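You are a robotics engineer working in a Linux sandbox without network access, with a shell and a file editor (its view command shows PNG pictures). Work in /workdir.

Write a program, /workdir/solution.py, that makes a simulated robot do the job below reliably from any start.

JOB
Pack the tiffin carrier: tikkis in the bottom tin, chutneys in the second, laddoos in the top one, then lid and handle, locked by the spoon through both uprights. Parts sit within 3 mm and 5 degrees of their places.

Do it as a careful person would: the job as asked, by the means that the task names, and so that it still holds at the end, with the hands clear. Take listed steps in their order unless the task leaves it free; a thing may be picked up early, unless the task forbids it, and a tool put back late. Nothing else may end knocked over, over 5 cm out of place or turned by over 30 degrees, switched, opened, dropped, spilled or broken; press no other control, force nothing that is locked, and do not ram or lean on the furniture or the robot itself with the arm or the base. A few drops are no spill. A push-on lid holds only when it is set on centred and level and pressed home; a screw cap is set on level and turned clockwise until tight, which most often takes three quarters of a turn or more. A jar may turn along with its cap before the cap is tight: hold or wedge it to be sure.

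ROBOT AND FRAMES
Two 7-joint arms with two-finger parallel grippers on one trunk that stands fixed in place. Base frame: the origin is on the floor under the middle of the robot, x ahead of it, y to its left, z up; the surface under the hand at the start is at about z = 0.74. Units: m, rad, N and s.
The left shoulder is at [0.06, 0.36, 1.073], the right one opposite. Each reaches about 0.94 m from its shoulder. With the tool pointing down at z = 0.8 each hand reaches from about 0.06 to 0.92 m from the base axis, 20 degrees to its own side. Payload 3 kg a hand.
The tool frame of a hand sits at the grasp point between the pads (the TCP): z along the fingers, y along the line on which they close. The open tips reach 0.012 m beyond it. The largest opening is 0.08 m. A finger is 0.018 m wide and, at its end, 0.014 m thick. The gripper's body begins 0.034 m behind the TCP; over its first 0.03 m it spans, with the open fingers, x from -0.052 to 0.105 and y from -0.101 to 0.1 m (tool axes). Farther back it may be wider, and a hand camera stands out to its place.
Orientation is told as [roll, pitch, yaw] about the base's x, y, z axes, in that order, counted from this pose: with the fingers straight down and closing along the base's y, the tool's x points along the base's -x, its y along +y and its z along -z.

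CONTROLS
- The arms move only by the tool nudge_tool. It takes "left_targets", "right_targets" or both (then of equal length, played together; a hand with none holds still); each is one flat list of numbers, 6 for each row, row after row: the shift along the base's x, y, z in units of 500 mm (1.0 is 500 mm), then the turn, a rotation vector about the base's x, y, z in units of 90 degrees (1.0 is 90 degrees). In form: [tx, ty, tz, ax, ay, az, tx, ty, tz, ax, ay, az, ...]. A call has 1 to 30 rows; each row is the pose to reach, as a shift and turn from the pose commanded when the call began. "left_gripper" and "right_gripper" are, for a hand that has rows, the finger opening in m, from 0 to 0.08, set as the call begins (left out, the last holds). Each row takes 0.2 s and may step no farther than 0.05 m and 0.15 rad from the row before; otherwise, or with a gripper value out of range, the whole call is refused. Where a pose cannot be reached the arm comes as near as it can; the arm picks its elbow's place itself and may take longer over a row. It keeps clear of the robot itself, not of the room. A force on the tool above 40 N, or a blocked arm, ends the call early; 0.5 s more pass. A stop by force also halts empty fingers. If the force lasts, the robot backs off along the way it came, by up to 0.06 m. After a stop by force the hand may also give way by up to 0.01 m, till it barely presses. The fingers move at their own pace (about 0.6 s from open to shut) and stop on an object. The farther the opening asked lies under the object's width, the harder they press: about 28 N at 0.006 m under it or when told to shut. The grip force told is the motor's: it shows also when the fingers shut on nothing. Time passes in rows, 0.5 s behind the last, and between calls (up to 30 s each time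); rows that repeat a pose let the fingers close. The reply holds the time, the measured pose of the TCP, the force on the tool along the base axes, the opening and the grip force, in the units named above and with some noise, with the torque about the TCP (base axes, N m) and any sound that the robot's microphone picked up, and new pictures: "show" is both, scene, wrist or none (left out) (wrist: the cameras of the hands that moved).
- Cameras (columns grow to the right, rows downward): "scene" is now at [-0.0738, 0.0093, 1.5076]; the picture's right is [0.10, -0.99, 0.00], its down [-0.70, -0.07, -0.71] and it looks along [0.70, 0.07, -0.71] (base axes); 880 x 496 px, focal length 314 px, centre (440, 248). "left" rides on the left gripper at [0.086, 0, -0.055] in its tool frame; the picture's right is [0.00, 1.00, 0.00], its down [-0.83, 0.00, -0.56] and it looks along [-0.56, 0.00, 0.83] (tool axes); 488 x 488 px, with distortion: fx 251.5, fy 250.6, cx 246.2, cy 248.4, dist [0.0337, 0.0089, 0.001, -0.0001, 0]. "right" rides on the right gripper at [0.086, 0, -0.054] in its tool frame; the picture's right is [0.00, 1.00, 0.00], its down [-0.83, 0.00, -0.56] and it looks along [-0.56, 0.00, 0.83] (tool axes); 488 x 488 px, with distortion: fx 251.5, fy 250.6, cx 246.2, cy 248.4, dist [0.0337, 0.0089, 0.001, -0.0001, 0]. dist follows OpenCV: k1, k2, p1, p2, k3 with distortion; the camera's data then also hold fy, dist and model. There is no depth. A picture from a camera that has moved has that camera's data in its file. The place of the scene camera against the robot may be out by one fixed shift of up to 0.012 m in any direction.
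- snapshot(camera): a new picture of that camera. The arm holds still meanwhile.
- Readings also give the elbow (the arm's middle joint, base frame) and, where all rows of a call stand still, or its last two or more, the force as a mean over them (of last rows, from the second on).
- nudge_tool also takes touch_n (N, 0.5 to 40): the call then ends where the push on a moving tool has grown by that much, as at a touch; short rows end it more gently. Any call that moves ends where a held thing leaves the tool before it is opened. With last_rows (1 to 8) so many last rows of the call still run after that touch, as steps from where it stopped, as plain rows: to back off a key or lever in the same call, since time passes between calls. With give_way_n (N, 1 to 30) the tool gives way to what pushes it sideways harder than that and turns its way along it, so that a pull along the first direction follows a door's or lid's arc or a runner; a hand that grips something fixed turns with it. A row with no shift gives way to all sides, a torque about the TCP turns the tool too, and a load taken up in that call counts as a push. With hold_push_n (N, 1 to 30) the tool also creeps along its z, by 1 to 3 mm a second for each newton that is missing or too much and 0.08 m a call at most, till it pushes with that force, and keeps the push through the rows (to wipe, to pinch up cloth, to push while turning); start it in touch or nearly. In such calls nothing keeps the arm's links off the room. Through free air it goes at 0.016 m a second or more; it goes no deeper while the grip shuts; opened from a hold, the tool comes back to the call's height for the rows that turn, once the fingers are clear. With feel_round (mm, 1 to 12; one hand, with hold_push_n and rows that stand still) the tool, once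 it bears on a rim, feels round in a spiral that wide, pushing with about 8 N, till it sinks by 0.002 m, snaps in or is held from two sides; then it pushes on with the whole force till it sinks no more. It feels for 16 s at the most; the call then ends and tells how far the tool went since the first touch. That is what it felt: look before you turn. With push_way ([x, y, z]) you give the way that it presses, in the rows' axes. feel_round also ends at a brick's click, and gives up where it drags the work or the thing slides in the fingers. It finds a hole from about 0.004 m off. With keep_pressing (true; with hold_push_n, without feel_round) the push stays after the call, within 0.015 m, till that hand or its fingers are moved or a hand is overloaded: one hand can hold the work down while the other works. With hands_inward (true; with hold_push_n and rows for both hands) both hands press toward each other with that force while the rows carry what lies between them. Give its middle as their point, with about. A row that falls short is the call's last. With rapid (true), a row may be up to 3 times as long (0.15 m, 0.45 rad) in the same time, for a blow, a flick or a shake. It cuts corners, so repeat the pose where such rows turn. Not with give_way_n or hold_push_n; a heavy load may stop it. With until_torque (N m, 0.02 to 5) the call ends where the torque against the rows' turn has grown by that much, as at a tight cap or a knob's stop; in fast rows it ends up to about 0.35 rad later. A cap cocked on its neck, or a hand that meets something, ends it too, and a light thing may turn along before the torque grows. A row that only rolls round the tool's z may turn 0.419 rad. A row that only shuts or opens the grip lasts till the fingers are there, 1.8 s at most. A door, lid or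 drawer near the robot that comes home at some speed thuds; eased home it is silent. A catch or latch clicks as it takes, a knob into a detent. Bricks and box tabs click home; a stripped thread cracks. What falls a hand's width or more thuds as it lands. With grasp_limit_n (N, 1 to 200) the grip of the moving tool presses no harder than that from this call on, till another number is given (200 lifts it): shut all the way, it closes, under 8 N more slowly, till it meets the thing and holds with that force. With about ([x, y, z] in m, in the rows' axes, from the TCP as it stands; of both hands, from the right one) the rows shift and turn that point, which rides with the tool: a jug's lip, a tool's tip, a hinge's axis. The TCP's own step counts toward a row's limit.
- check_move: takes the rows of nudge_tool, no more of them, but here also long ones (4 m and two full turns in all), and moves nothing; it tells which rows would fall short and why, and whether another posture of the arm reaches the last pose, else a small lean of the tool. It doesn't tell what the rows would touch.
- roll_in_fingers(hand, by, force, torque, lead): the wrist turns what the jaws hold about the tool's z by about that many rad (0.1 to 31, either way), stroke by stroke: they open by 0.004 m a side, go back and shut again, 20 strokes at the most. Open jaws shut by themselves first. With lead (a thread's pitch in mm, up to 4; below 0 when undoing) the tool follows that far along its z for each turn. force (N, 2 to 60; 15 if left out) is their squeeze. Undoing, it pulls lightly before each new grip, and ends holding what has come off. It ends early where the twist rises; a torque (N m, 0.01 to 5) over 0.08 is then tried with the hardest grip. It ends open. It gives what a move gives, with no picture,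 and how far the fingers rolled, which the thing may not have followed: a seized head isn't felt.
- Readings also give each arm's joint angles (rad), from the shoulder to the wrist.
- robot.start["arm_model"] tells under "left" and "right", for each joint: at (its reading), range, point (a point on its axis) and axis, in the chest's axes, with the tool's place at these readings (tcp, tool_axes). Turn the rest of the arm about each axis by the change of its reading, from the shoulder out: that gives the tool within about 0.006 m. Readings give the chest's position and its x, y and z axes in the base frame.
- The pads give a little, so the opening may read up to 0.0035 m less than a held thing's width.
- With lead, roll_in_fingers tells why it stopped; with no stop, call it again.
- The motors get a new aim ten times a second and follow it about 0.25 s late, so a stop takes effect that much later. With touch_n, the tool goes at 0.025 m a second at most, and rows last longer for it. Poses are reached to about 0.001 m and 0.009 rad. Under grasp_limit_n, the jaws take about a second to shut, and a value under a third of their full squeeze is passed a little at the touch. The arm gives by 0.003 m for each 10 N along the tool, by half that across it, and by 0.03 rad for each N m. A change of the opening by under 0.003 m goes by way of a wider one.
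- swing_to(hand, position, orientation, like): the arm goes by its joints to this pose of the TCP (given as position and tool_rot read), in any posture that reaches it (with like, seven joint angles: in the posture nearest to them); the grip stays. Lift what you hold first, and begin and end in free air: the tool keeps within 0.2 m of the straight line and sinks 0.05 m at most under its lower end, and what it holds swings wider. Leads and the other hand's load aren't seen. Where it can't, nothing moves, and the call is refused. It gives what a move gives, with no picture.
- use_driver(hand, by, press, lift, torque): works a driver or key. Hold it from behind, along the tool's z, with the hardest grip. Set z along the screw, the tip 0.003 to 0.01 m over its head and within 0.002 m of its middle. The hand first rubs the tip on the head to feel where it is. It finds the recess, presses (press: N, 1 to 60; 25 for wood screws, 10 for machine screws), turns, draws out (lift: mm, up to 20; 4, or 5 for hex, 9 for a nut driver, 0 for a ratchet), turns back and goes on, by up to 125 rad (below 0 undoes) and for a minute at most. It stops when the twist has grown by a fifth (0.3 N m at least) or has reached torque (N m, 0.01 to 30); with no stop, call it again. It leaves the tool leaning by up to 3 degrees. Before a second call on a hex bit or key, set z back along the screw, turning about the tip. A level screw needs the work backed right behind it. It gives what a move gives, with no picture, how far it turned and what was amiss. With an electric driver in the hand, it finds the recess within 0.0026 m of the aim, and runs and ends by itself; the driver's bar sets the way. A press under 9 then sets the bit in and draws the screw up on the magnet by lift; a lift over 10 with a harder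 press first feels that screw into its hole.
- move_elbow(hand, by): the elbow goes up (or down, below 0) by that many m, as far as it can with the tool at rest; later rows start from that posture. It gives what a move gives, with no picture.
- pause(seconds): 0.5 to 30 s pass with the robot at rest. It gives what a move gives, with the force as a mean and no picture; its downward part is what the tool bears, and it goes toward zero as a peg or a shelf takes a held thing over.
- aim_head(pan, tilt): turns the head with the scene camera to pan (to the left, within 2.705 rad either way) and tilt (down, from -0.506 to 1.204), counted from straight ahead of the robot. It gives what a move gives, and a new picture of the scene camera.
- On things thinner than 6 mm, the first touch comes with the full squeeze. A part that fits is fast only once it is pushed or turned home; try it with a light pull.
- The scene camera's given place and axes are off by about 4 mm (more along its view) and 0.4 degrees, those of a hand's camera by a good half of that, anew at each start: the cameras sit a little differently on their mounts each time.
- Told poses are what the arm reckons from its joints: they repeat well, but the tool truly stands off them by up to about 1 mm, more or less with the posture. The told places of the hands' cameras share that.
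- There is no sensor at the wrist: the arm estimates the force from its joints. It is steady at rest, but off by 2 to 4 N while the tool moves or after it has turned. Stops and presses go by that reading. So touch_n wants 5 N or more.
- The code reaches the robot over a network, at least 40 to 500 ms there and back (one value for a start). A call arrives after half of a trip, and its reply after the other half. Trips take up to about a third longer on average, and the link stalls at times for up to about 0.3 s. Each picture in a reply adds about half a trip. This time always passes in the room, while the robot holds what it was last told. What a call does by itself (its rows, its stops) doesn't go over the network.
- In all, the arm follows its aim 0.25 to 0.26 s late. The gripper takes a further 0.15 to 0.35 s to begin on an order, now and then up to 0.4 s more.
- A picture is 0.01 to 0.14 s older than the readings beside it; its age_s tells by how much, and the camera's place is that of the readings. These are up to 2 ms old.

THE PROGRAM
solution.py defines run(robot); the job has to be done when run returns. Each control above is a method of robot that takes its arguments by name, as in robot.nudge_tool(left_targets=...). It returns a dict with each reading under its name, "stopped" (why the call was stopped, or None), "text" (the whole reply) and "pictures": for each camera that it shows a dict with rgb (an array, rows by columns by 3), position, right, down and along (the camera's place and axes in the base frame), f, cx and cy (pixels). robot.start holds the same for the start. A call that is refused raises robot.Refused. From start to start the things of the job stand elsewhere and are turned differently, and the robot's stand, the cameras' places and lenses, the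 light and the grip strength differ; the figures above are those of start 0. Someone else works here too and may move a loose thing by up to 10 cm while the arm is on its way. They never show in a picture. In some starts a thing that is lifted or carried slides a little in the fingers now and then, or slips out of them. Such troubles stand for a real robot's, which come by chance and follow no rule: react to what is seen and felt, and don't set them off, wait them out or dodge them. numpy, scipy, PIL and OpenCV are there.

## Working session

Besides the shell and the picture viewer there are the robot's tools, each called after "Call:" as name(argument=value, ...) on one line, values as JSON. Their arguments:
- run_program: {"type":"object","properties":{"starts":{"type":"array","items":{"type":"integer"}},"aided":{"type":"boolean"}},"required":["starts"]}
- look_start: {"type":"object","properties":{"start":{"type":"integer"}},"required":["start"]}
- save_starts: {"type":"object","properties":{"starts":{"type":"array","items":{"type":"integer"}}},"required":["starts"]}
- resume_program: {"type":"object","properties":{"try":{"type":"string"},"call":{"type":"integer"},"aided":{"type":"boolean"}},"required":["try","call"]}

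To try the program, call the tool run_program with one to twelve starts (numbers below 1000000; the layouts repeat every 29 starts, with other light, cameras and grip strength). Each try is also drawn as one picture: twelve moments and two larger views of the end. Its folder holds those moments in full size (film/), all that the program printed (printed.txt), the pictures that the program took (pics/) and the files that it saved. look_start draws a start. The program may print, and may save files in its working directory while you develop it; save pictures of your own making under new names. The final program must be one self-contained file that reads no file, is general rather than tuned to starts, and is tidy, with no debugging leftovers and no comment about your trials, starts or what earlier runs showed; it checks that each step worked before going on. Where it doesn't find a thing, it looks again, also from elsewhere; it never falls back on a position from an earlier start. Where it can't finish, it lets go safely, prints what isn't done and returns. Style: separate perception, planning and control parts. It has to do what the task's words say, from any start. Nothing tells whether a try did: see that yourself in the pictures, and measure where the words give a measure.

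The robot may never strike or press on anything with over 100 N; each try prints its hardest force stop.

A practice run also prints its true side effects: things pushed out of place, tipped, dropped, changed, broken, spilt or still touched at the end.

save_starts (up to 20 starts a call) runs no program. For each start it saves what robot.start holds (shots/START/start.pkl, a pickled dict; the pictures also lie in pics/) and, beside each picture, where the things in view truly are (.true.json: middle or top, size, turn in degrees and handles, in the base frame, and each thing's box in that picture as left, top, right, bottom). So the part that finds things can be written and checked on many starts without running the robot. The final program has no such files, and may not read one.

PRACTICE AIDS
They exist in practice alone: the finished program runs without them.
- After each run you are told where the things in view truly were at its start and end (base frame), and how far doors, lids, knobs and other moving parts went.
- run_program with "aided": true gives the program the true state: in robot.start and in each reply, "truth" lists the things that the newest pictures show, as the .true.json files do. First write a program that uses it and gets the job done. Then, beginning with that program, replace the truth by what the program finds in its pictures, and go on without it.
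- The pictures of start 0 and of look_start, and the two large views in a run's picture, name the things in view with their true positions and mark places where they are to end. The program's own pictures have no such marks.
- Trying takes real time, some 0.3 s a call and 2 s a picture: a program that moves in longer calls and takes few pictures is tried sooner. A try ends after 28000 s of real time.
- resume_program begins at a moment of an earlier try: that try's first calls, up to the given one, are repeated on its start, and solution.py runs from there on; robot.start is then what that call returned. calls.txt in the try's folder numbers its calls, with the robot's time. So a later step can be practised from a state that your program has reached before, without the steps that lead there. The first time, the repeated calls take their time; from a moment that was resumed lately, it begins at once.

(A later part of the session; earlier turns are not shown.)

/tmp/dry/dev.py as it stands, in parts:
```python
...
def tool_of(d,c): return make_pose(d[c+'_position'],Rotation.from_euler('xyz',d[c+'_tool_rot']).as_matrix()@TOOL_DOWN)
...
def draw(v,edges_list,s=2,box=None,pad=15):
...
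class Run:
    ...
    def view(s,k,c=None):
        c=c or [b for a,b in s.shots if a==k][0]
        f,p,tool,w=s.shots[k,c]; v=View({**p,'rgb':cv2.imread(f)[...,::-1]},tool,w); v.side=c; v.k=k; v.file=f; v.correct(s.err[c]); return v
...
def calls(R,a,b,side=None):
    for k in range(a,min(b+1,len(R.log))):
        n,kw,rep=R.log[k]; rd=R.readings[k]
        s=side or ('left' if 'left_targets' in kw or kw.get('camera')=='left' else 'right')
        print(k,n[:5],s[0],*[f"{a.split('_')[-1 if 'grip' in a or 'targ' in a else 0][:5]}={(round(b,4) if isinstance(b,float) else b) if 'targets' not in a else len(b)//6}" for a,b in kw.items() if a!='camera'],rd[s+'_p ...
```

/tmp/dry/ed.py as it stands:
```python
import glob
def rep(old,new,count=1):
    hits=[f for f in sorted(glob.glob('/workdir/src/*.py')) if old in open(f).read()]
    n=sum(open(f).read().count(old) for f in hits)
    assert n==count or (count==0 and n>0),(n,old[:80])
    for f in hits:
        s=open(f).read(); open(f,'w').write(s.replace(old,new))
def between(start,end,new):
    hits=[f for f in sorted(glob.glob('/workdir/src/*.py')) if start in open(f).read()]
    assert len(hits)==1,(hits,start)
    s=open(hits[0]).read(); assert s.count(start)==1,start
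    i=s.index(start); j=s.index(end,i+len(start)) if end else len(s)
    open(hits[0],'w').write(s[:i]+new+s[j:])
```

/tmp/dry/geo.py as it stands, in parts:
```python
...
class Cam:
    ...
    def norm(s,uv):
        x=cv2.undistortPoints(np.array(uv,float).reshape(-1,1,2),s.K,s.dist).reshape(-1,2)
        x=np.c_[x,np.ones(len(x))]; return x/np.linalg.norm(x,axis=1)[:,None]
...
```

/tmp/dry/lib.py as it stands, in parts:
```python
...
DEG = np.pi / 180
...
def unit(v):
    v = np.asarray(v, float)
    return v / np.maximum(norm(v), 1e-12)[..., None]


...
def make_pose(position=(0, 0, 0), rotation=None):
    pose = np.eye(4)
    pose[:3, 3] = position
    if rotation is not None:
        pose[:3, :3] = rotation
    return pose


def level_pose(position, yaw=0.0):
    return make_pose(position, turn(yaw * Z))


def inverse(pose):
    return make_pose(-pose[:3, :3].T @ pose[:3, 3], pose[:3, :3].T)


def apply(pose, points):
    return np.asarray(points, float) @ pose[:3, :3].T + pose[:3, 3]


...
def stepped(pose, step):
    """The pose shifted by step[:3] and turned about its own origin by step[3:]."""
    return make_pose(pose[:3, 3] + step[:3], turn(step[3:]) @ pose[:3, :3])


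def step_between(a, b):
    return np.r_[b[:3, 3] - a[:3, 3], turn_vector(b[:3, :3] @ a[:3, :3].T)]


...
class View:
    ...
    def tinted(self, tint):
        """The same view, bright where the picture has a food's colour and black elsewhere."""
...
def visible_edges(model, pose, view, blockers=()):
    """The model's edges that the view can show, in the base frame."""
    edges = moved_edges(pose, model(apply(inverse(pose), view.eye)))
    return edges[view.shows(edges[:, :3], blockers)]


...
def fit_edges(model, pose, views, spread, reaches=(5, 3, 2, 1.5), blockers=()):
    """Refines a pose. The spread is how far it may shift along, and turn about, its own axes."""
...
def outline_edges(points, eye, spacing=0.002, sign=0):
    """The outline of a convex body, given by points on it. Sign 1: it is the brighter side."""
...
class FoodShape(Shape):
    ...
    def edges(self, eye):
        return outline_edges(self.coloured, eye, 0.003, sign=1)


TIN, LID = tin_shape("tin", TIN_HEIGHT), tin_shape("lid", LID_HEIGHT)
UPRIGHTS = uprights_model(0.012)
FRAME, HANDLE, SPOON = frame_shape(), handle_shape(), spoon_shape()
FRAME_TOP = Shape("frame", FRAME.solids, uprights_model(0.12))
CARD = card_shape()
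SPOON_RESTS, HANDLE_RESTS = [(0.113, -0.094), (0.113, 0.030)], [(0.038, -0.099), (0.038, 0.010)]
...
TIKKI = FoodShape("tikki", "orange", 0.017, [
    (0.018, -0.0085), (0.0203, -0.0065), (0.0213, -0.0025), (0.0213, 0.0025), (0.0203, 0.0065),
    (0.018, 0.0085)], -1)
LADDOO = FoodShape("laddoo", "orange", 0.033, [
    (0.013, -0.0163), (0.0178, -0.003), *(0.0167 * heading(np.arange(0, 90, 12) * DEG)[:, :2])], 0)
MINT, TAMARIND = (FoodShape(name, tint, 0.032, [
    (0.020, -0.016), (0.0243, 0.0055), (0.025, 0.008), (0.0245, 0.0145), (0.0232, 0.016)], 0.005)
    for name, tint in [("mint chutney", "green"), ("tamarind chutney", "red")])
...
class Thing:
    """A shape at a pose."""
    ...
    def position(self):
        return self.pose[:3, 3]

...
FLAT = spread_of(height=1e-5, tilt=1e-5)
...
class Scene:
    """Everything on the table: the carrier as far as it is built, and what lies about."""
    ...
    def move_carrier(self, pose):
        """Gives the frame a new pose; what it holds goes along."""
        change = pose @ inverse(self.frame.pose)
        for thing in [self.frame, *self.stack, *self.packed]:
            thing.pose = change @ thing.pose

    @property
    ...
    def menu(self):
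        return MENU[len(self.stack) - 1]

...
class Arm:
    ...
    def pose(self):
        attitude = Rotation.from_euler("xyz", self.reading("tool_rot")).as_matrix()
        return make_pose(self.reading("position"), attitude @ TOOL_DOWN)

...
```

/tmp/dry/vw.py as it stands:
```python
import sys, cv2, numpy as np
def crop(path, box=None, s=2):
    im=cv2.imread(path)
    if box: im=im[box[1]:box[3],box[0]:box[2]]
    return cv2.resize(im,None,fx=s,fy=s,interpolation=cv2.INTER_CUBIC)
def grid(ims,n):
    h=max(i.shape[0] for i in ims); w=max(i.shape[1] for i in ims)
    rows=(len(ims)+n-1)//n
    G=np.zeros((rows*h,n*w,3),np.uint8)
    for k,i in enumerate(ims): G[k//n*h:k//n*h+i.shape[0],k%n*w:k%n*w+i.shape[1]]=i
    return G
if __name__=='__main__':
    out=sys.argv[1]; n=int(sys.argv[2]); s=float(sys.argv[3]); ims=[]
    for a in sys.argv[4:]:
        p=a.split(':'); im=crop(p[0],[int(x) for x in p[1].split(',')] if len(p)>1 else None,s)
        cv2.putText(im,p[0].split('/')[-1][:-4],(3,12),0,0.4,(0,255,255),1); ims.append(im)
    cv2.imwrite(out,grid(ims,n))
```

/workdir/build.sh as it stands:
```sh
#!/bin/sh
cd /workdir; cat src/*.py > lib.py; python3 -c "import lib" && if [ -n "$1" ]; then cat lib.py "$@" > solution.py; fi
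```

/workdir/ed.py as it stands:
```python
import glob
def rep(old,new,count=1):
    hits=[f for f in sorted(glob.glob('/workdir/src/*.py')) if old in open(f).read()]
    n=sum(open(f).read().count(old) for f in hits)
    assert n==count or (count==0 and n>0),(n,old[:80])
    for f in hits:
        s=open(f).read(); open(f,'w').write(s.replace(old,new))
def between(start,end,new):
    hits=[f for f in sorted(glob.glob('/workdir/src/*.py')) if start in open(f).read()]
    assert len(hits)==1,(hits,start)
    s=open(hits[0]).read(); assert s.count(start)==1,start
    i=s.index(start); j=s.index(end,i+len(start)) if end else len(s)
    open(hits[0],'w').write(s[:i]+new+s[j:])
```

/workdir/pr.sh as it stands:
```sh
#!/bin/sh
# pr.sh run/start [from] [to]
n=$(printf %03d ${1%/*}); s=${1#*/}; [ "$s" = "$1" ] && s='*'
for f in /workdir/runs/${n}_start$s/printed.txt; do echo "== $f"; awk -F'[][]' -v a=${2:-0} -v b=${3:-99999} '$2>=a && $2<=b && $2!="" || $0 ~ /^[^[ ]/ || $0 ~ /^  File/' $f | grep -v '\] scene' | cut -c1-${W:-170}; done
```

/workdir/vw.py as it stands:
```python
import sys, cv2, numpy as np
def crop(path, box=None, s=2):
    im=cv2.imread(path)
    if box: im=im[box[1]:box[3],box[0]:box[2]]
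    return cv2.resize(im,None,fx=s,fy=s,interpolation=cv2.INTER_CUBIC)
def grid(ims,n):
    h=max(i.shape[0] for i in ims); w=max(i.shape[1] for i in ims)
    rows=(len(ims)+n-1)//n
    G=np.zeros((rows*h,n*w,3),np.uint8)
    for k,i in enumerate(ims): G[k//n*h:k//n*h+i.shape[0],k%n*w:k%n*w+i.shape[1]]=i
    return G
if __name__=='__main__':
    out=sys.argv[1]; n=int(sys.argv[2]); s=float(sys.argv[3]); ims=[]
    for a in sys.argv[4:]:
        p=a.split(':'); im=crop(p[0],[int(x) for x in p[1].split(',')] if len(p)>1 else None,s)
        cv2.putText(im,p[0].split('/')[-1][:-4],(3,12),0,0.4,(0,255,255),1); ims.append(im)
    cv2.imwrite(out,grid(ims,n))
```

```bash
cd /workdir && cat > fd.py <<'E'
"""true places of the food in the carrier, in the frame's axes, whenever they change"""
import sys
from dev import *
def food(R,final=False):
    fr=None; known=[]; out=[]; tins={}
    for k,(n,kw,rep) in enumerate(R.log):
        T=rep.get('truth') or []
        for t in T:
            if t['name']=='tiffin frame': fr=level_pose((*t['centre'][:2],0.74),t['yaw']*DEG)
        if fr is None: continue
        for t in T:
            p=apply(inverse(fr),t['centre'])*1e3
            if t['name']=='tiffin tin' and norm(p[:2])<6: tins[round((p[2]-27)/42)]=p
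        for t in T:
            lv={'fried tikki':(0,8.5),'mint chutney':(1,16),'tamarind chutney':(1,16),'laddoo':(2,16.5)}.get(t['name'])
            if not lv: continue
            p=apply(inverse(fr),t['centre'])*1e3-(0,0,6+42*lv[0]+lv[1]); p[:2]-=tins.get(lv[0],np.zeros(3))[:2]
            if norm(p[:2])>60 or p[2]>3.5: continue
            o=[o for o in known if o[0]==t['name'] and norm(o[1]-p)<15]
            if o and norm(o[0][1]-p)<1.7: continue
            if o: o[0][1]=p; o[0][2].append(f"{k}:{p[0]:.0f},{p[1]:.0f}"+(f" t{t['tilt']}" if t['tilt']>2 else ''))
            else: known.append([t['name'],p,[f"{k}:{p[0]:.0f},{p[1]:.0f}"+(f" t{t['tilt']}" if t['tilt']>2 else '')]])
    return ' | '.join(o[0].split()[-1 if 'tikki' in o[0] else 0][:3]+' '+' > '.join(o[2][-1:] if final else o[2]) for o in known)
if __name__=='__main__':
    for r in sys.argv[1:]: print(r,food(Run(r,cal=False)))
E
python3 fd.py 17/2 17/11 17/13 19/2 19/11 19/10 19/13 14/0 14/3; grep -h "flat\|packed" runs/019_start2/printed.txt | head -12 | cut -c1-150; ./pr.sh 19/2 60 68; cat o1.txt | grep -v "^ " 
```

```text
17/2 tik 89:-26,-22 | tik 103:22,-24 | tik 120:-23,24 | tik 189:26,24
17/11 tik 101:-23,-23 | tik 142:25,22 | tik 156:24,-26 | tik 170:-24,23 | min 297:30,0 | tam 313:-27,-2 > 327:-31,-2
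17/13 tik 96:25,26 | tik 111:-24,25 | tik 125:26,-23 | tik 139:-23,-23 | min 183:-32,-1 | tam 198:29,0
19/2 tik 112:-28,-20 | tik 126:22,-26 | tik 143:-24,25 | tik 174:27,22 | min 220:30,-0 > 330:28,1 | tam 250:-29,1 | lad 476:-24,-22 > 477:-23,-22
19/11 tik 84:20,-16 | tik 126:-23,-23 | tik 155:-24,23 | tik 185:25,25 | min 230:30,1 | tam 247:-28,-1 | lad 291:-23,-25 > 292:-23,-25 | lad 306:23,23 > 307:23,23 | lad 320:-24,22 | lad 336:23,-23 > 337:23,-23 > 352:25,-27
19/10 tik 104:-22,23 | tik 122:23,-22 > 123:23,-22 | tik 137:24,23 | tik 169:-24,-25 | min 247:-29,0 > 372:-26,-2 | tam 276:29,1 | lad 452:-22,23 > 453:-22,23 | lad 470:23,-22
19/13 tik 71:29,25 | tik 86:-25,-22 | tik 104:-24,25 | tik 120:23,-24 | min 165:-29,-1 | tam 181:29,1 | lad 226:24,-23 | lad 240:-24,-23 > 241:-25,-23 | lad 254:24,25 t3 > 255:25,25 | lad 291:-24,23
14/0 tik 67:25,24 | tik 81:24,-25 | tik 95:-23,-25 | tik 112:-24,23 | min 151:-17,4 > 164:-19,4 | tam 165:30,-1 | lad 204:23,22 | lad 219:-21,-23 > 220:-21,-23 | lad 233:24,-24 > 234:24,-24 | lad 262:-23,23
14/3 tik 67:27,22 | tik 81:-26,-22 | tik 96:22,-23 | tik 110:-23,26 | min 150:-27,-1 | tam 179:27,1 | lad 218:23,-22 > 219:23,-22 | lad 233:-22,-24 | lad 247:21,23 > 248:22,23 | lad 296:-21,22 > 297:-22,22
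[98] packed []
[183] flat 0.39 0.61 26
[183] flat 0.43 0.58 33
[183] flat 0.41 0.53 24
[183] packed [('tikki', [26.6, 24.8, 12.9], 24), ('tikki', [-28.0, -19.3, 10.3], 26), ('tikki', [23.6, -23.5, 11.0], 33), ('tikki', [-23.8, 25.5, 11.0
[276] packed [('tamarind chutney', [-28.2, 3.3, 20.6], 12), ('mint chutney', [30.2, 1.8, 20.7], 12)]
[325] packed [('tamarind chutney', [-28.2, 3.4, 20.9], 13), ('mint chutney', [29.8, 1.5, 21.2], 12)]
[374] packed [('tamarind chutney', [-28.4, 3.2, 20.7], 13), ('mint chutney', [26.8, 2.7, 21.1], 12)]
[423] packed [('tamarind chutney', [-28.3, 3.0, 20.4], 12), ('mint chutney', [27.1, 2.0, 20.8], 12)]
== /workdir/runs/019_start2/printed.txt
[60] take tikki right cost 8.5 lean 17 raised 1.2 drop 5.5
[63] follow tikki [-1.9  0.2  0.1 -0.  -0.   0. ] 0.53 45
[66] width 0.0424 10.3
[68] in hand tikki [-0. -0. -0.  0.  0. -0.] 0.06 31
[68] Trouble: the tikki lies amiss in the fingers
0 289 calls 127s frame [0.61  0.044] left [] short [] lim [1.8  0.58 1.98 0.36 1.53 0.2  0.37] sw 27 elbow -0.43 wrist -0.61 wall -0.83 swings 6
1 282 calls 81s frame [0.626 0.128] left [] short [] lim [0.66 0.48 0.88 0.32 1.39 0.49 0.42] sw 31 elbow -0.39 wrist -0.44 wall -0.67 swings 8
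3 280 calls 53s frame [0.624 0.112] left [] short [] lim [1.63 0.39 2.14 0.33 1.42 0.23 0.42] sw 23 elbow -0.38 wrist -0.48 wall -0.71 swings 6
4 280 calls 71s frame [0.606 0.094] left [] short [] lim [1.52 0.44 2.1  0.29 1.83 0.4  0.41] sw 34 elbow -0.40 wrist -0.50 wall -0.72 swings 11
5 267 calls 64s frame [0.596 0.082] left [] short [] lim [1.69 0.47 1.99 0.29 1.93 0.4  0.38] sw 22 elbow -0.42 wrist -0.54 wall -0.77 swings 9
6 255 calls 54s frame [0.636 0.036] left [] short [] lim [1.73 0.46 2.04 0.43 1.84 0.47 0.4 ] sw 29 elbow -0.42 wrist -0.56 wall -0.78 swings 8
7 281 calls 72s frame [0.634 0.088] left [] short [] lim [1.69 0.44 1.91 0.37 1.51 0.08 0.39] sw 26 elbow -0.45 wrist -0.49 wall -0.71 swings 7
8 106 calls 44s frame [0.64  0.204] left ['tikki', 'tikki', 'mint chutney', 'tamarind chutney', 'laddoo', 'laddoo', 'laddoo', 'laddoo', 'tin', 'tin', 'lid', 'handle', 'spoon'] short [] lim [1.61 0.73 2.21 0.47 2.29 0.87 0.62] sw 29 elbow -0.37 wrist -0.38 wall -0.61 swings 4
9 293 calls 65s frame [0.626 0.134] left [] short [] lim [1.49 0.5  2.   0.32 1.19 0.17 0.43] sw 31 elbow -0.39 wrist -0.48 wall -0.71 swings 7
12 258 calls 70s frame [0.686 0.027] left ['laddoo', 'lid', 'handle', 'spoon'] short [] lim [1.27 0.3  1.51 0.52 2.03 0.16 0.55] sw 30 elbow -0.41 wrist -0.58 wall -0.81 swings 5
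14 319 calls 81s frame [0.648 0.122] left [] short [] lim [1.46 0.43 1.64 0.38 1.52 0.52 0.47] sw 35 elbow -0.39 wrist -0.45 wall -0.68 swings 8
15 308 calls 96s frame [0.636 0.192] left [] short [] lim [1.6  0.34 1.8  0.31 1.38 0.62 0.34] sw 34 elbow -0.37 wrist -0.38 wall -0.61 swings 9
16 275 calls 70s frame [0.632 0.08 ] left [] short [] lim [1.63 0.41 2.1  0.38 1.81 0.19 0.4 ] sw 34 elbow -0.40 wrist -0.49 wall -0.72 swings 6
17 292 calls 95s frame [0.636 0.186] left [] short [] lim [1.59 0.38 1.98 0.3  1.39 0.42 0.21] sw 30 elbow -0.38 wrist -0.39 wall -0.61 swings 10
18 279 calls 105s frame [0.608 0.114] left [] short [] lim [1.52 0.47 1.65 0.28 1.35 0.43 0.4 ] sw 30 elbow -0.45 wrist -0.48 wall -0.71 swings 10
19 274 calls 63s frame [0.619 0.182] left ['spoon'] short [] lim [1.62 0.41 1.93 0.48 1.91 0.4  0.54] sw 38 elbow -0.38 wrist -0.43 wall -0.65 swings 11
20 259 calls 58s frame [0.634 0.08 ] left [] short [] lim [1.69 0.46 2.07 0.41 1.82 0.45 0.4 ] sw 34 elbow -0.41 wrist -0.54 wall -0.77 swings 6
21 282 calls 57s frame [0.616 0.134] left [] short [] lim [1.02 0.24 1.6  0.28 1.33 0.5  0.43] sw 62 elbow -0.38 wrist -0.43 wall -0.66 swings 11
22 266 calls 61s frame [0.63  0.084] left [] short [] lim [1.48 0.49 1.95 0.36 1.65 0.3  0.39] sw 24 elbow -0.40 wrist -0.49 wall -0.72 swings 6
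23 278 calls 50s frame [0.66 0.  ] left [] short [] lim [1.49 0.44 1.74 0.51 1.83 0.51 0.35] sw 18 elbow -0.42 wrist -0.58 wall -0.81 swings 9
24 269 calls 60s frame [0.616 0.064] left [] short [(248, 'left', np.float64(0.002))] lim [1.43 0.4  2.08 0.36 1.86 0.42 0.36] sw 30 elbow -0.41 wrist -0.50 wall -0.72 swings 10
25 295 calls 64s frame [0.608 0.116] left [] short [] lim [1.72 0.47 1.87 0.28 1.35 0.18 0.07] sw 37 elbow -0.42 wrist -0.48 wall -0.71 swings 13
26 286 calls 66s frame [0.616 0.084] left [] short [] lim [1.59 0.46 2.   0.3  1.9  0.16 0.42] sw 32 elbow -0.40 wrist -0.49 wall -0.71 swings 9
27 276 calls 71s frame [0.638 0.036] left [] short [] lim [1.7  0.46 2.01 0.43 1.89 0.44 0.44] sw 28 elbow -0.41 wrist -0.54 wall -0.77 swings 9
28 257 calls 67s frame [0.604 0.128] left ['lid', 'handle', 'spoon'] short [] lim [2.03 0.39 1.85 0.38 1.97 0.28 0.5 ] sw 22 elbow -0.39 wrist -0.48 wall -0.71 swings 9
```

```bash
cd /workdir && grep -A1 -E "^(8|12|19|28) " o1.txt | grep "^ " | sed 's/.*\(.\{330\}\)$/\1/'; cat > t20.py <<'E'
from dev import *
import sys
SHP={'fried tikki':TIKKI,'laddoo':LADDOO,'mint chutney':MINT,'tamarind chutney':TAMARIND}
def tv(R,k,near=None,s=3):
    v=R.view(k); T=[t for t in R.log[k][2]['truth'] if t['name'] in SHP]
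    if near is None: near=[t for t in R.log[k][2]['truth'] if t['name']=='tiffin frame'][0]['centre']
    T=[t for t in T if norm((np.array(t['centre'])-near)[:2])<0.06]
    es=[visible_edges(SHP[t['name']].edges,level_pose(t['centre']),v) for t in T]
    a=draw(v,es,s,'auto',18); m=np.max([draw(v.tinted(SHP[t['name']].tint),es,s,'auto',18) for t in T],0)
    f=330/max(a.shape[:2]); return [cv2.resize(i,None,fx=f,fy=f,interpolation=cv2.INTER_AREA) for i in(a,m)]
if __name__=='__main__':
    R=Run('19/2'); ims=[]
    for k in (179,181,183,272,274,276): ims+=tv(R,k)
    v=R.view(68); ims+=[cv2.resize(i.rgb[...,::-1],(330,330)) for i in(v,v.tinted('orange'))]
    ims+=tv(R,68,R.readings[68]['right_position'])
    cv2.imwrite('v/a.png',grid(ims,4))
E
python3 t20.py
```

```text
   fram r c0.6 l0 | tin l c0.1 l0 | tikk r c0.1 l0 | tikk l c8.7 l11 d6 | tikk l c7.8 l20 d5 | tikk r c0.1 l0 | Trouble: no hand can bring the tikki to its place | tikk r c0.0 l0 | Trouble: no hand can bring the tikki to its place
9.1 l16 d7 | tama r c4.7 l32 | tama r c5.7 l16 d7 | tin l c0.1 l0 | ladd r c2.4 l18 d2 | ladd r c2.4 l18 d2 | ladd r c4.4 l18 d2 | ladd r c7.4 l18 d2 | ladd r c7.3 l18 d2 | ladd r c10.6 l27 | ladd r c0.0 l0 | Trouble: no hand can bring the laddoo to its place | ladd r c1.3 l18 | Trouble: no hand can bring the laddoo to its place
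 l0 | mint l c7.7 l16 d7 | tama l c7.9 l16 d7 | tin l c0.1 l0 | ladd r c2.8 l27 | ladd r c3.3 l18 | ladd l c4.4 l27 d2 | ladd l c4.3 l18 d2 | lid l c0.3 l10 | lid r c0.2 l10 | slide lid [  -0.     3.2 -128. ] | hand r c0.5 l15 | Trouble: no hand can bring the spoon to its place | Trouble: no hand can bring the spoon to its place
 c0.1 l0 | tikk l c8.8 l14 d8 | tikk r c0.2 l0 | tikk l c10.0 l14 d5 | tin l c0.1 l0 | mint r c5.3 l16 d8 | tama r c3.6 l32 | tama l c5.6 l16 d8 | tin l c0.1 l0 | ladd r c1.6 l18 | ladd r c3.1 l18 | ladd l c3.7 l18 | ladd l c4.0 l18 | lid l c0.1 l0 | Trouble: the lid is not seated | lid l c0.0 l0 | Trouble: the lid is not seatedTraceback (most recent call last):
  File "/workdir/t20.py", line 13, in <module>
    for k in (179,181,183,272,274,276): ims+=tv(R,k)
                                             ~~^^^^^
  File "/workdir/t20.py", line 5, in tv
    v=R.view(k); T=[t for t in R.log[k][2]['truth'] if t['name'] in SHP]
  File "/workdir/dev.py", line 53, in view
    c=c or [b for a,b in s.shots if a==k][0]
           ~~~~~~~~~~~~~~~~~~~~~~~~~~~~~~^^^
IndexError: list index out of range
```

View /workdir/v/a.png

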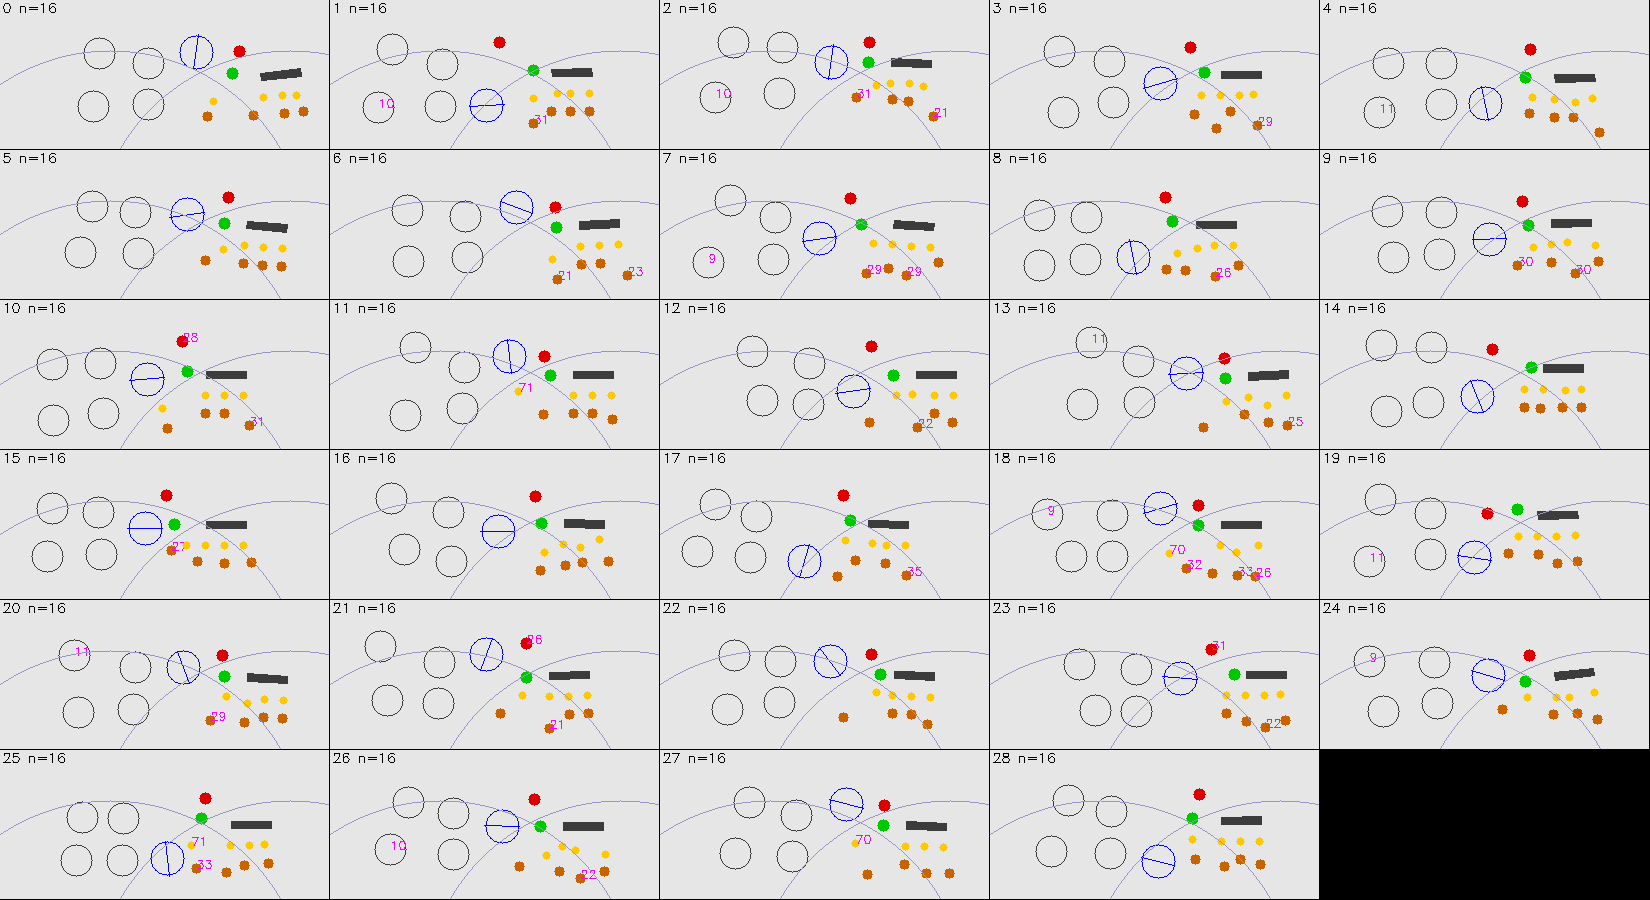

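```bash
cd /workdir && sed -i 's/for k in (179,181,183,272,274,276): ims+=tv(R,k)/for e in (183,276):\n        for k in [k for k,c in R.shots if k<=e][-3:]: ims+=tv(R,k)/' t20.py && python3 t20.py
```

```text
(no output)
```

View /workdir/v/a.png

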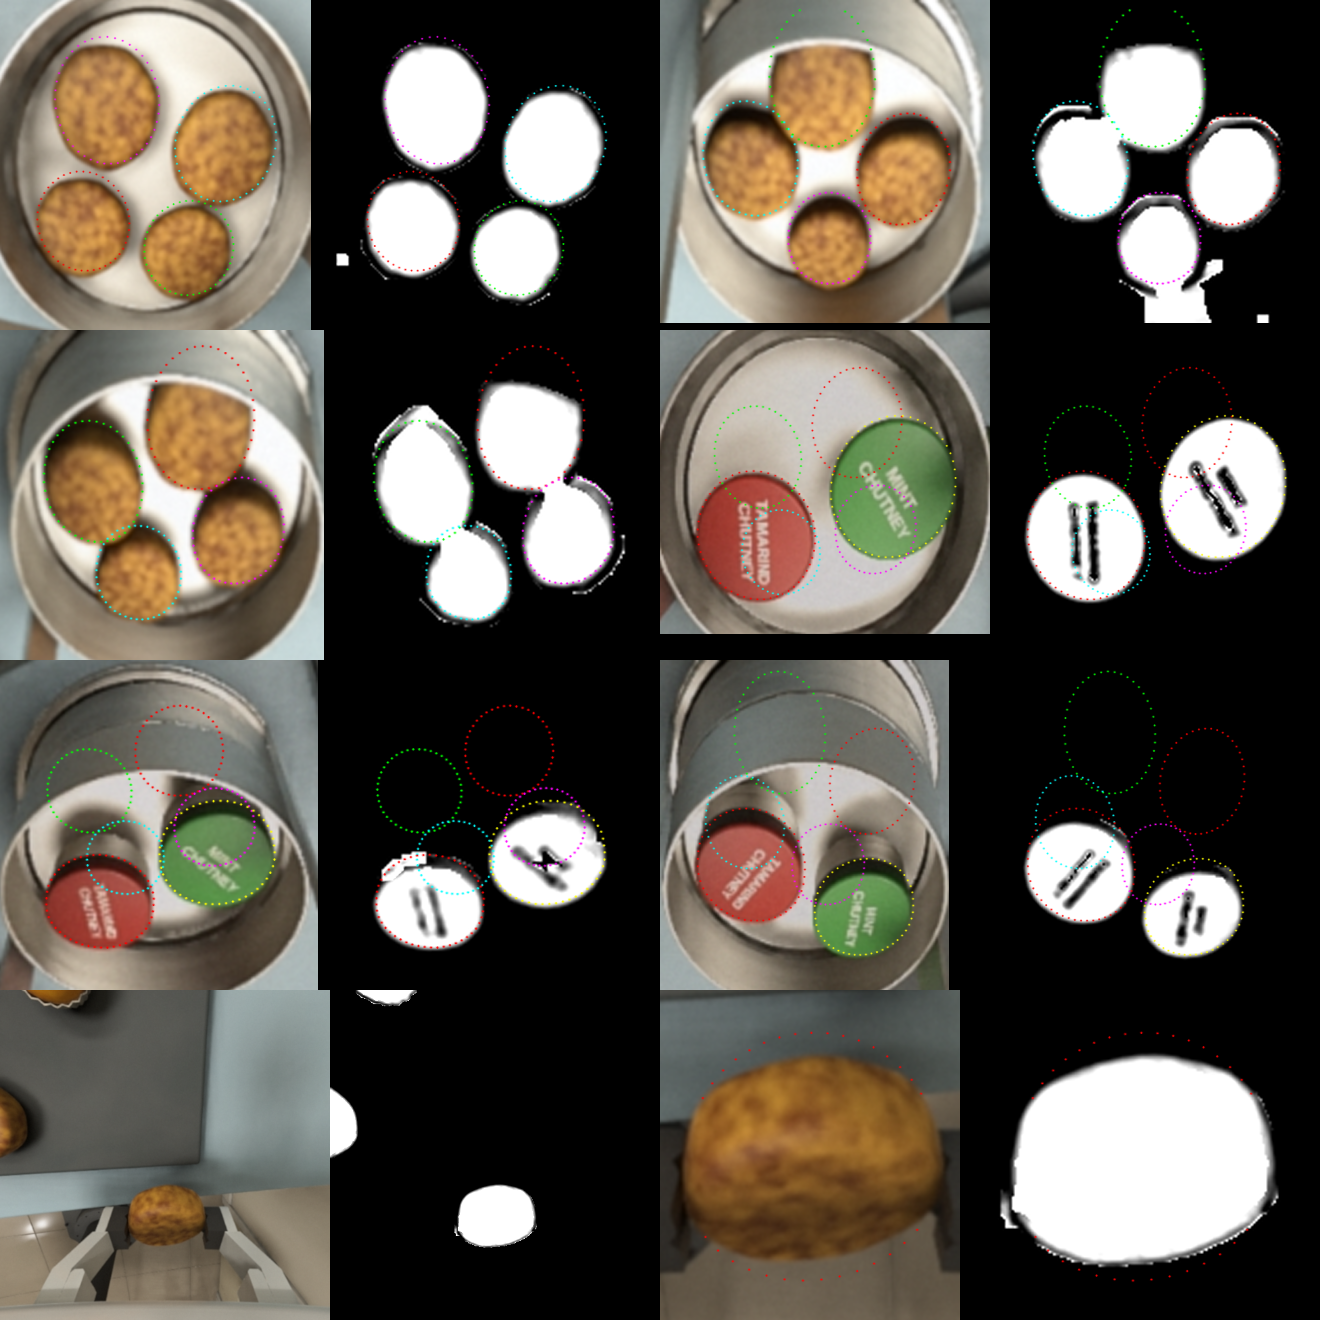

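```bash
cd /workdir && python3 - <<'E'
from ed import *
rep('''        for thing in [self.frame, *self.stack, *self.packed]:
            thing.pose = change @ thing.pose
''','''        for thing in self.stack + self.packed:
            thing.pose = change @ thing.pose
        self.frame.pose = pose
''')
rep('''        return outline_edges(self.coloured, eye, 0.003, sign=1)
''','''        return outline_edges(self.coloured, eye, 0.003, sign=1)

    def far_edges(self, eye):
        """The outline without the near side, which may be lost in shadow."""
        edges = self.edges(eye)
        facing = (unit(edges[:, :3] * (1, 1, 0)) * unit(eye - edges[:, :3])).sum(1)
        return edges[facing < 0.15]
''')
E
./build.sh; cat > t21.py <<'E'
from t20 import *
lib.print=lambda *a:0
import re
def inspections(r):
    R=Run(r)
    for k in re.findall(r'\[(\d+)\] packed \[\(',open(R.dir+'/printed.txt').read()):
        k=int(k); V=[R.view(*s) for s in [s for s in R.shots if s[0]<=k][-3:]]; T=R.log[V[0].k][2]['truth']
        f=[t for t in T if t['name']=='tiffin frame'][0]; S=Scene(); S.frame=Thing(FRAME,level_pose((*f['centre'][:2],.74),f['yaw']*DEG))
        near=[t for t in T if norm(np.subtract(t['centre'],f['centre'])[:2])<0.06]
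        S.stack=sorted([Thing(TIN,level_pose(t['centre']-0.024*Z)) for t in near if t['name']=='tiffin tin'],key=lambda t:t.position[2])
        yield k,V,S,[t for t in near if SHP.get(t['name']) in S.menu()]
if __name__=='__main__':
  for r in sys.argv[1:]:
    seen=set()
    for k,V,S,T in inspections(r):
        if (len(S.stack),len(T)) in seen: continue
        seen.add((len(S.stack),len(T))); out=[]
        for t in T:
            sh=SHP[t['name']]; tv=[v.tinted(sh.tint) for v in V]; o=[]
            for model,vs in [(sh.edges,tv),(sh.far_edges,tv),(sh.far_edges,tv[:1])]:
                fit=fit_edges(model,level_pose(np.array(t['centre'])+(0.002,0.002,0)),vs,FLAT,blockers=[S.frame,S.stack[-1]])
                e=(fit.pose[:2,3]-t['centre'][:2])*1e3; o.append(f"{e[0]:.1f},{e[1]:.1f} {fit.support:.2f}".replace(' 0.',' .'))
            out.append(' / '.join(o))
        print(r,k,sh.name[:3],' | '.join(out))
E
python3 t21.py 17/2 17/13 19/2 19/11 19/10 19/13
```

```text
17/2 161 tik -0.3,-1.0 .56 / -0.3,-1.0 .64 / -0.3,-0.9 .65 | -0.6,-0.5 .50 / -0.4,-0.5 .67 / 0.4,-0.8 .61 | -0.3,-1.1 .59 / -0.3,-1.0 .75 / -0.3,-0.8 .67
17/2 198 tik 0.5,-0.3 .46 / 0.6,-0.4 .48 / -2.8,0.0 .78 | 1.2,0.4 .45 / 1.1,0.3 .51 / -1.9,0.5 .71 | -0.1,0.6 .41 / 0.2,0.4 .47 / -2.8,0.5 .69 | 0.4,0.6 .40 / -0.0,0.0 .44 / -2.7,0.1 .70
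17/13 147 tik 0.6,-0.1 .56 / 0.7,0.1 .65 / 0.7,0.4 .69 | 0.4,-0.4 .57 / 0.3,-0.2 .64 / 0.2,0.3 .65 | 1.1,0.4 .49 / 1.0,0.4 .65 / 1.0,0.6 .60 | 1.0,-0.1 .57 / 0.7,0.2 .71 / 0.4,0.3 .68
17/13 206 tam 0.9,0.0 .68 / 1.0,0.1 .84 / 1.0,0.1 .92 | 0.2,-0.3 .70 / 0.3,-0.3 .86 / 0.4,-0.4 .93
19/2 183 tik 0.4,0.2 .47 / 0.5,0.0 .48 / -3.0,0.0 .79 | -0.6,1.8 .39 / 0.7,1.5 .41 / -2.2,0.9 .73 | 0.1,0.4 .42 / 0.8,0.3 .45 / -2.4,0.4 .70 | 0.3,0.9 .39 / -0.4,-0.2 .45 / -2.6,0.6 .72
19/2 276 tam 1.2,-0.2 .71 / 1.2,-0.2 .88 / 1.1,-0.1 .95 | 1.2,-0.8 .72 / 1.2,-0.8 .93 / 1.2,-0.8 .97
19/11 112 tik 1.7,-0.7 .61 / 1.5,-1.1 .73 / 1.6,-1.2 .73
19/11 193 tik 0.5,-0.3 .50 / 0.6,-0.2 .53 / 0.7,-0.3 .54 | 1.0,0.2 .51 / 1.1,0.2 .58 / 0.7,-0.5 .65 | 0.5,-0.7 .50 / 0.7,-0.2 .62 / 0.9,-0.2 .58 | 0.6,-1.1 .42 / 0.7,-1.0 .51 / 0.6,-1.4 .49
19/11 255 tam 2.0,0.8 .58 / 1.9,0.4 .76 / 2.1,0.9 .92 | 1.8,0.4 .61 / 1.8,0.4 .78 / 1.9,0.4 .97
19/11 345 lad 0.7,-0.9 .77 / 0.6,-0.9 .80 / 0.4,-1.2 .86 | 0.9,0.4 .66 / 0.8,0.3 .73 / 0.6,-0.2 .80 | 0.3,-0.8 .74 / 0.4,-0.7 .81 / 0.3,-0.8 .88 | 1.0,-0.4 .70 / 1.2,-0.2 .75 / 0.7,-0.5 .78
19/10 177 tik 1.0,-0.2 .55 / 1.0,-0.2 .66 / 1.0,-0.1 .69 | 0.9,0.2 .53 / 0.8,0.2 .74 / 0.4,0.1 .72 | 0.6,-0.1 .53 / 0.6,-0.1 .66 / 0.8,0.0 .68 | 2.0,0.8 .47 / 1.2,0.4 .62 / 0.8,-0.0 .63
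19/10 284 tam 0.2,0.0 .67 / 0.2,0.0 .88 / 0.2,0.1 .95 | 1.0,0.3 .70 / 1.1,0.3 .91 / 1.1,0.2 .97
19/13 128 tik 0.7,-0.4 .50 / 0.7,-0.1 .56 / 0.9,-0.0 .58 | 0.7,0.6 .50 / 0.7,0.3 .66 / 1.8,-0.6 .64 | -0.1,-0.4 .52 / 0.1,-0.4 .60 / 0.2,-0.8 .62 | 0.5,-1.2 .53 / 0.5,-1.1 .65 / 0.6,-1.4 .59
19/13 189 tam 0.9,0.3 .65 / 0.9,0.1 .85 / 1.0,0.1 .90 | 1.1,-0.2 .68 / 1.1,-0.2 .86 / 1.3,-0.2 .97
19/13 277 lad 0.7,-0.2 .66 / 0.7,-0.3 .75 / 0.6,-0.6 .71 | 0.8,-1.3 .67 / 0.7,-1.1 .73 / 1.3,-1.5 .88 | 0.4,0.5 .67 / 0.5,0.1 .69 / 1.0,-0.6 .69
```

```bash
cd /workdir && python3 - <<'E'
from dev import *
R=Run('19/2'); calls(R,174,183,'right')
for k,c in R.shots:
    if 174<=k<=183: print(k,R.shots[k,c][1].get('age_s'),R.readings[k]['clock']-R.readings[k-1]['clock'])
print(R.err)
for r in('19/2','19/11','19/13'):
    R=Run(r); o=[]
    for k,c in R.shots:
        if k>0 and k<360:
            d=step_between(tool_of(R.readings[k-1],c),R.shots[k,c][2]); o.append((round(norm(d[:3])*1e3,1),round(norm(d[3:])*1e3,1),k))
    print(r,[(float(a),float(b),k) for a,b,k in sorted(o,key=lambda e:-e[1])[:8]])
E
```

```text
174 nudge r grasp=200 gripp=0.0466 targe=1 [0.6291, 0.1761, 0.77] [-0.002, -0.248, 2.309] w 0.047 0.1 F [1.6, 0.0, 3.0]  
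175 nudge r targe=10 [0.6333, 0.1692, 0.9334] [0.002, -0.239, 2.307] w 0.047 0.1 F [1.6, 1.9, 1.0]  
176 snaps r [0.6333, 0.1692, 0.9334] [0.002, -0.239, 2.307] w 0.047 0.1 F [1.6, 1.9, 1.0]  
177 nudge r gripp=0.08 targe=13 [0.6065, 0.1409, 0.9474] [-0.001, 0.004, -2.88] w 0.08 0.0 F [1.1, 1.3, -0.1]  
178 snaps r [0.6065, 0.1409, 0.9474] [-0.001, 0.004, -2.88] w 0.08 0.0 F [1.1, 1.3, -0.1]  
179 nudge r gripp=0.08 targe=14 [0.6036, 0.1203, 0.9941] [-0.011, -0.016, 2.049] w 0.08 0.1 F [2.8, 1.1, -1.0]  
180 nudge r gripp=0.08 targe=14 [0.6017, 0.1016, 1.0323] [0.002, -0.557, 0.784] w 0.08 0.0 F [2.7, 0.9, -1.1]  
181 snaps r [0.6017, 0.1016, 1.0323] [0.002, -0.557, 0.784] w 0.08 0.0 F [2.7, 0.9, -1.1]  
182 nudge r gripp=0.08 targe=13 [0.5864, 0.1837, 1.0325] [0.003, -0.56, -0.442] w 0.08 0.1 F [6.4, 0.1, -1.0]  
183 snaps r [0.5864, 0.1837, 1.0325] [0.003, -0.56, -0.442] w 0.08 0.1 F [6.4, 0.1, -1.0]  
176 0.017 0.0
178 0.029 0.0
181 0.033 0.0
183 0.023 0.0
{'left': array([ 0.0002,  0.0025, -0.0019, -0.0014, -0.0003, -0.0018]), 'right': array([ 0.0007, -0.0003, -0.0014, -0.0073, -0.0046,  0.0011])}
19/2 [(1.7, 4.8, 176), (1.9, 4.6, 178), (2.3, 4.3, 63), (1.6, 4.1, 154), (1.0, 3.9, 308), (1.6, 3.7, 171), (1.6, 3.6, 247), (1.4, 3.4, 252)]
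19/11 [(0.1, 8.2, 304), (0.8, 3.1, 309), (1.1, 3.0, 24), (1.9, 2.9, 289), (1.9, 2.9, 294), (1.3, 2.9, 334), (1.9, 2.8, 187), (1.4, 2.8, 225)]
19/13 [(1.5, 4.4, 73), (1.7, 4.4, 94), (1.5, 4.2, 99), (2.2, 4.2, 110), (1.4, 4.1, 101), (1.8, 4.1, 257), (1.4, 4.0, 287), (2.0, 3.4, 88)]
```

```bash
cd /workdir && python3 - <<'E'
from dev import *
for r in('19/2','19/13'):
    R=Run(r); o=[]
    for k,c in R.shots:
        if c=='right' and k<300:
            T=tool_of(R.readings[k],c); d=step_between(T,R.shots[k,c][2]); o.append((R.readings[k]['right_tool_rot'][2],k,(d*1e3).round(1),R.log[k][0][:4],len(R.log[k-1][1].get('right_targets',[]))//6))
    for e in o[:14]+o[-6:]: print(*e)
print(R.log[178][2]['text'][:600]); print(R.log[178][2].keys())
E
```

```text
0.0 0 [-0.  0.  0. -0. -0.  0.] star 0
0.0 3 [ 0.4  0.2  0.3 -0.2 -0.2  0.2] snap 0
-0.002 6 [ 0.   0.3 -0.2  0.1 -0.   2. ] snap 0
0.0 9 [ 0.4 -0.7  0.6  0.3 -2.   0.1] snap 0
0.0 12 [ 0.2  0.2  0.4  0.2 -2.  -0. ] snap 0
-0.002 15 [ 0.4  0.4  0.1 -0.4  0.   2.4] snap 0
3.122 63 [-2.3  0.   0.1  1.7  3.8  1.1] snap 16
3.121 68 [-2.2  0.2 -0.2  1.2  2.3  0.4] snap 5
0.0 78 [ 0.3 -0.1 -0.   0.1 -2.1  0.5] snap 0
0.0 81 [ 0.  -0.4  0.1  0.2 -2.5  0.4] snap 0
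0.0 84 [ 0.2 -0.2  1.2  0.2 -1.8  0.4] snap 0
0.002 87 [ 0.   0.4  0.5 -1.  -3.1  0.3] snap 0
0.002 90 [ 0.1  0.3 -0.  -1.2 -0.9  0.5] snap 0
0.623 102 [-0.3  0.7 -0.   1.4 -2.1  1.3] snap 10
0.0 263 [-0.1  0.  -0.  -0.2 -0.8  0. ] snap 0
-0.002 266 [-0.1  0.2  0.5 -0.5 -1.2  2.2] snap 0
0.002 269 [ 0.1  0.4  0.1 -0.9 -0.8 -0.4] snap 0
0.0 293 [ 0.1  0.3  0.1 -0.8 -1.1  1.4] snap 0
-0.002 296 [ 0.4 -0.2  0.1  0.9 -1.   1.6] snap 0
0.0 299 [ 0.2 -0.3  0.3  0.9 -0.6 -0.2] snap 0
0.0 0 [0. 0. 0. 0. 0. 0.] star 0
0.0 3 [-0.2  0.   0.1  0.3 -0.1 -0.2] snap 0
0.0 6 [-0.   0.   0.3 -0.   0.1  0.2] snap 0
0.0 9 [-0.1 -0.2 -0.1 -0.2  0.4  0.1] snap 0
0.0 12 [-0.1  0.4  0.5 -0.3  0.3  0.6] snap 0
0.0 15 [-0.   0.4 -0.  -0.1  0.1  0.5] snap 0
0.07 18 [-0.1 -0.2  0.1 -0.4 -0.5 -1.2] snap 9
0.054 23 [-0.1 -0.2  0.4 -0.3  0.2 -0.5] snap 5
0.006 25 [-0.1  0.2  0.3  1.   0.7 -1.6] snap 14
-0.267 30 [-0.1  0.1  0.1  0.5  0.4 -0.4] snap 6
0.611 32 [-0.1 -0.4 -0.7 -0.2  1.7  0.3] snap 12
-0.436 34 [-0.4  0.3 -0.3  0.2 -1.7  0.9] snap 11
0.402 61 [-0.1 -0.3  0.4  0.7 -0.1 -1.6] snap 11
0.4 66 [-0.1 -0.4  0.1 -1.1  0.3 -0.8] snap 5
0.874 264 [ 0.6 -0.6  0.3 -1.7  0.7 -0.8] snap 5
0.874 266 [ 0.2 -0.8  0.4 -1.9  0.7 -0.6] snap 8
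0.875 271 [ 0.5 -0.7  0.5 -1.9  0.1 -0.6] snap 7
1.831 273 [ 1.1 -1.3 -0.2 -2.6 -0.4 -1.5] snap 12
0.611 275 [ 0.1 -0.9 -0.7 -0.5  0.1  0.4] snap 14
-0.437 277 [-0.2  0.5 -0.5  0.3 -1.6  2.2] snap 11
taken
dict_keys(['stopped', 'text', 'taken', 'truth', 'pictures'])
```

```bash
cd /workdir && cat > t22.py <<'E'
from dev import *
for r in('19/2','19/13','19/10','19/11','14/0'):
    R=Run(r)
    for side in('left','right'):
        K=[k for k,c in R.shots if c==side and k<340]
        T=[tool_of(R.readings[k],side) for k in K]; C=[R.shots[k,side][2] for k in K]
        O=make_pose((0.65,0.1,0.9))
        def res(x,full=True):
            A=O@stepped(np.eye(4),x[:6])@inverse(O); M=stepped(np.eye(4),x[6:])
            return np.array([step_between(A@t@M,c) for t,c in zip(T,C)])
        x=least_squares(lambda x:np.r_[(res(x)*[1,1,1,.2,.2,.2]).ravel(),x*0.02]*1e3,np.zeros(12),loss='soft_l1',f_scale=.3).x
        print(r,side,len(K),'A',(x[:6]*1e3).round(1),'M',(x[6:]*1e3).round(1),'rms',(res(x).std(0)*1e3).round(2),'was',(res(0*x).std(0)*1e3).round(1))
E
python3 t22.py
```

```text
19/2 left 66 A [ 0.6  0.  -0.4  0.2  0.8  0.3] M [ 0.5 -0.  -0.4 -0.4 -1.3 -0.2] rms [0.18 0.24 0.21 0.63 0.8  0.64] was [0.3 0.3 0.2 1.  1.1 0.7]
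19/2 right 56 A [-0.8  0.  -0.3  0.5  0.4  0. ] M [-1.   0.  -0.6  0.8 -1.9 -0.7] rms [0.19 0.22 0.23 0.67 0.78 0.75] was [0.7 0.4 0.3 1.4 1.5 0.8]
19/13 left 52 A [-0.6  0.1 -0.2 -0.4 -0.5 -0.1] M [-0.8 -0.3 -0.3 -1.4  0.5 -0.2] rms [0.15 0.25 0.19 0.66 0.72 0.67] was [0.6 0.5 0.3 1.4 1.4 0.8]
19/13 right 65 A [ 1.  -0.2 -0.7 -0.8 -0.5 -0.1] M [ 1.   0.  -0.6 -0.8  0.9  0.2] rms [0.16 0.22 0.22 0.63 0.59 0.73] was [0.7 0.5 0.3 1.2 0.7 0.8]
19/10 left 80 A [ 0.4  0.6 -0.3  0.3 -0.4  0.1] M [ 0.3 -0.6 -0.5  0.1  0.6  0.2] rms [0.18 0.2  0.2  0.62 0.76 0.94] was [0.3 0.5 0.2 0.8 0.8 0.9]
19/10 right 37 A [-0.3 -0.5 -0.4  0.1 -0.   0.4] M [-0.   0.9 -0.3  0.1  0.6  1. ] rms [0.15 0.24 0.18 0.61 0.72 0.6 ] was [0.4 0.4 0.2 0.7 0.8 0.6]
19/11 left 54 A [-0.7 -0.1 -0.3  0.4  0.2  0.6] M [-0.6  0.2 -0.2  0.8  0.5  0.5] rms [0.17 0.21 0.23 0.66 0.73 0.78] was [0.3 0.4 0.2 0.9 0.8 0.9]
19/11 right 58 A [ 0.7  0.6 -0.3  0.4  0.3  0.1] M [ 0.7 -0.7 -0.6  1.  -0.3 -0.1] rms [0.13 0.2  0.22 0.71 0.78 1.3 ] was [0.7 0.5 0.3 1.1 0.9 1.3]
14/0 left 47 A [ 0.2  0.4 -0.3  0.1  1.2  0.2] M [ 0.2 -0.4 -0.1  0.3 -1.3  1.2] rms [0.2  0.23 0.27 0.74 0.74 0.75] was [0.2 0.4 0.3 0.9 1.4 0.8]
14/0 right 62 A [-0.4 -0.6 -0.3  0.3  1.1  0.4] M [-0.3  0.8 -0.4 -0.1 -1.3  0.8] rms [0.17 0.19 0.28 0.69 0.67 0.74] was [0.6 0.5 0.3 1.1 1.1 0.7]
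```

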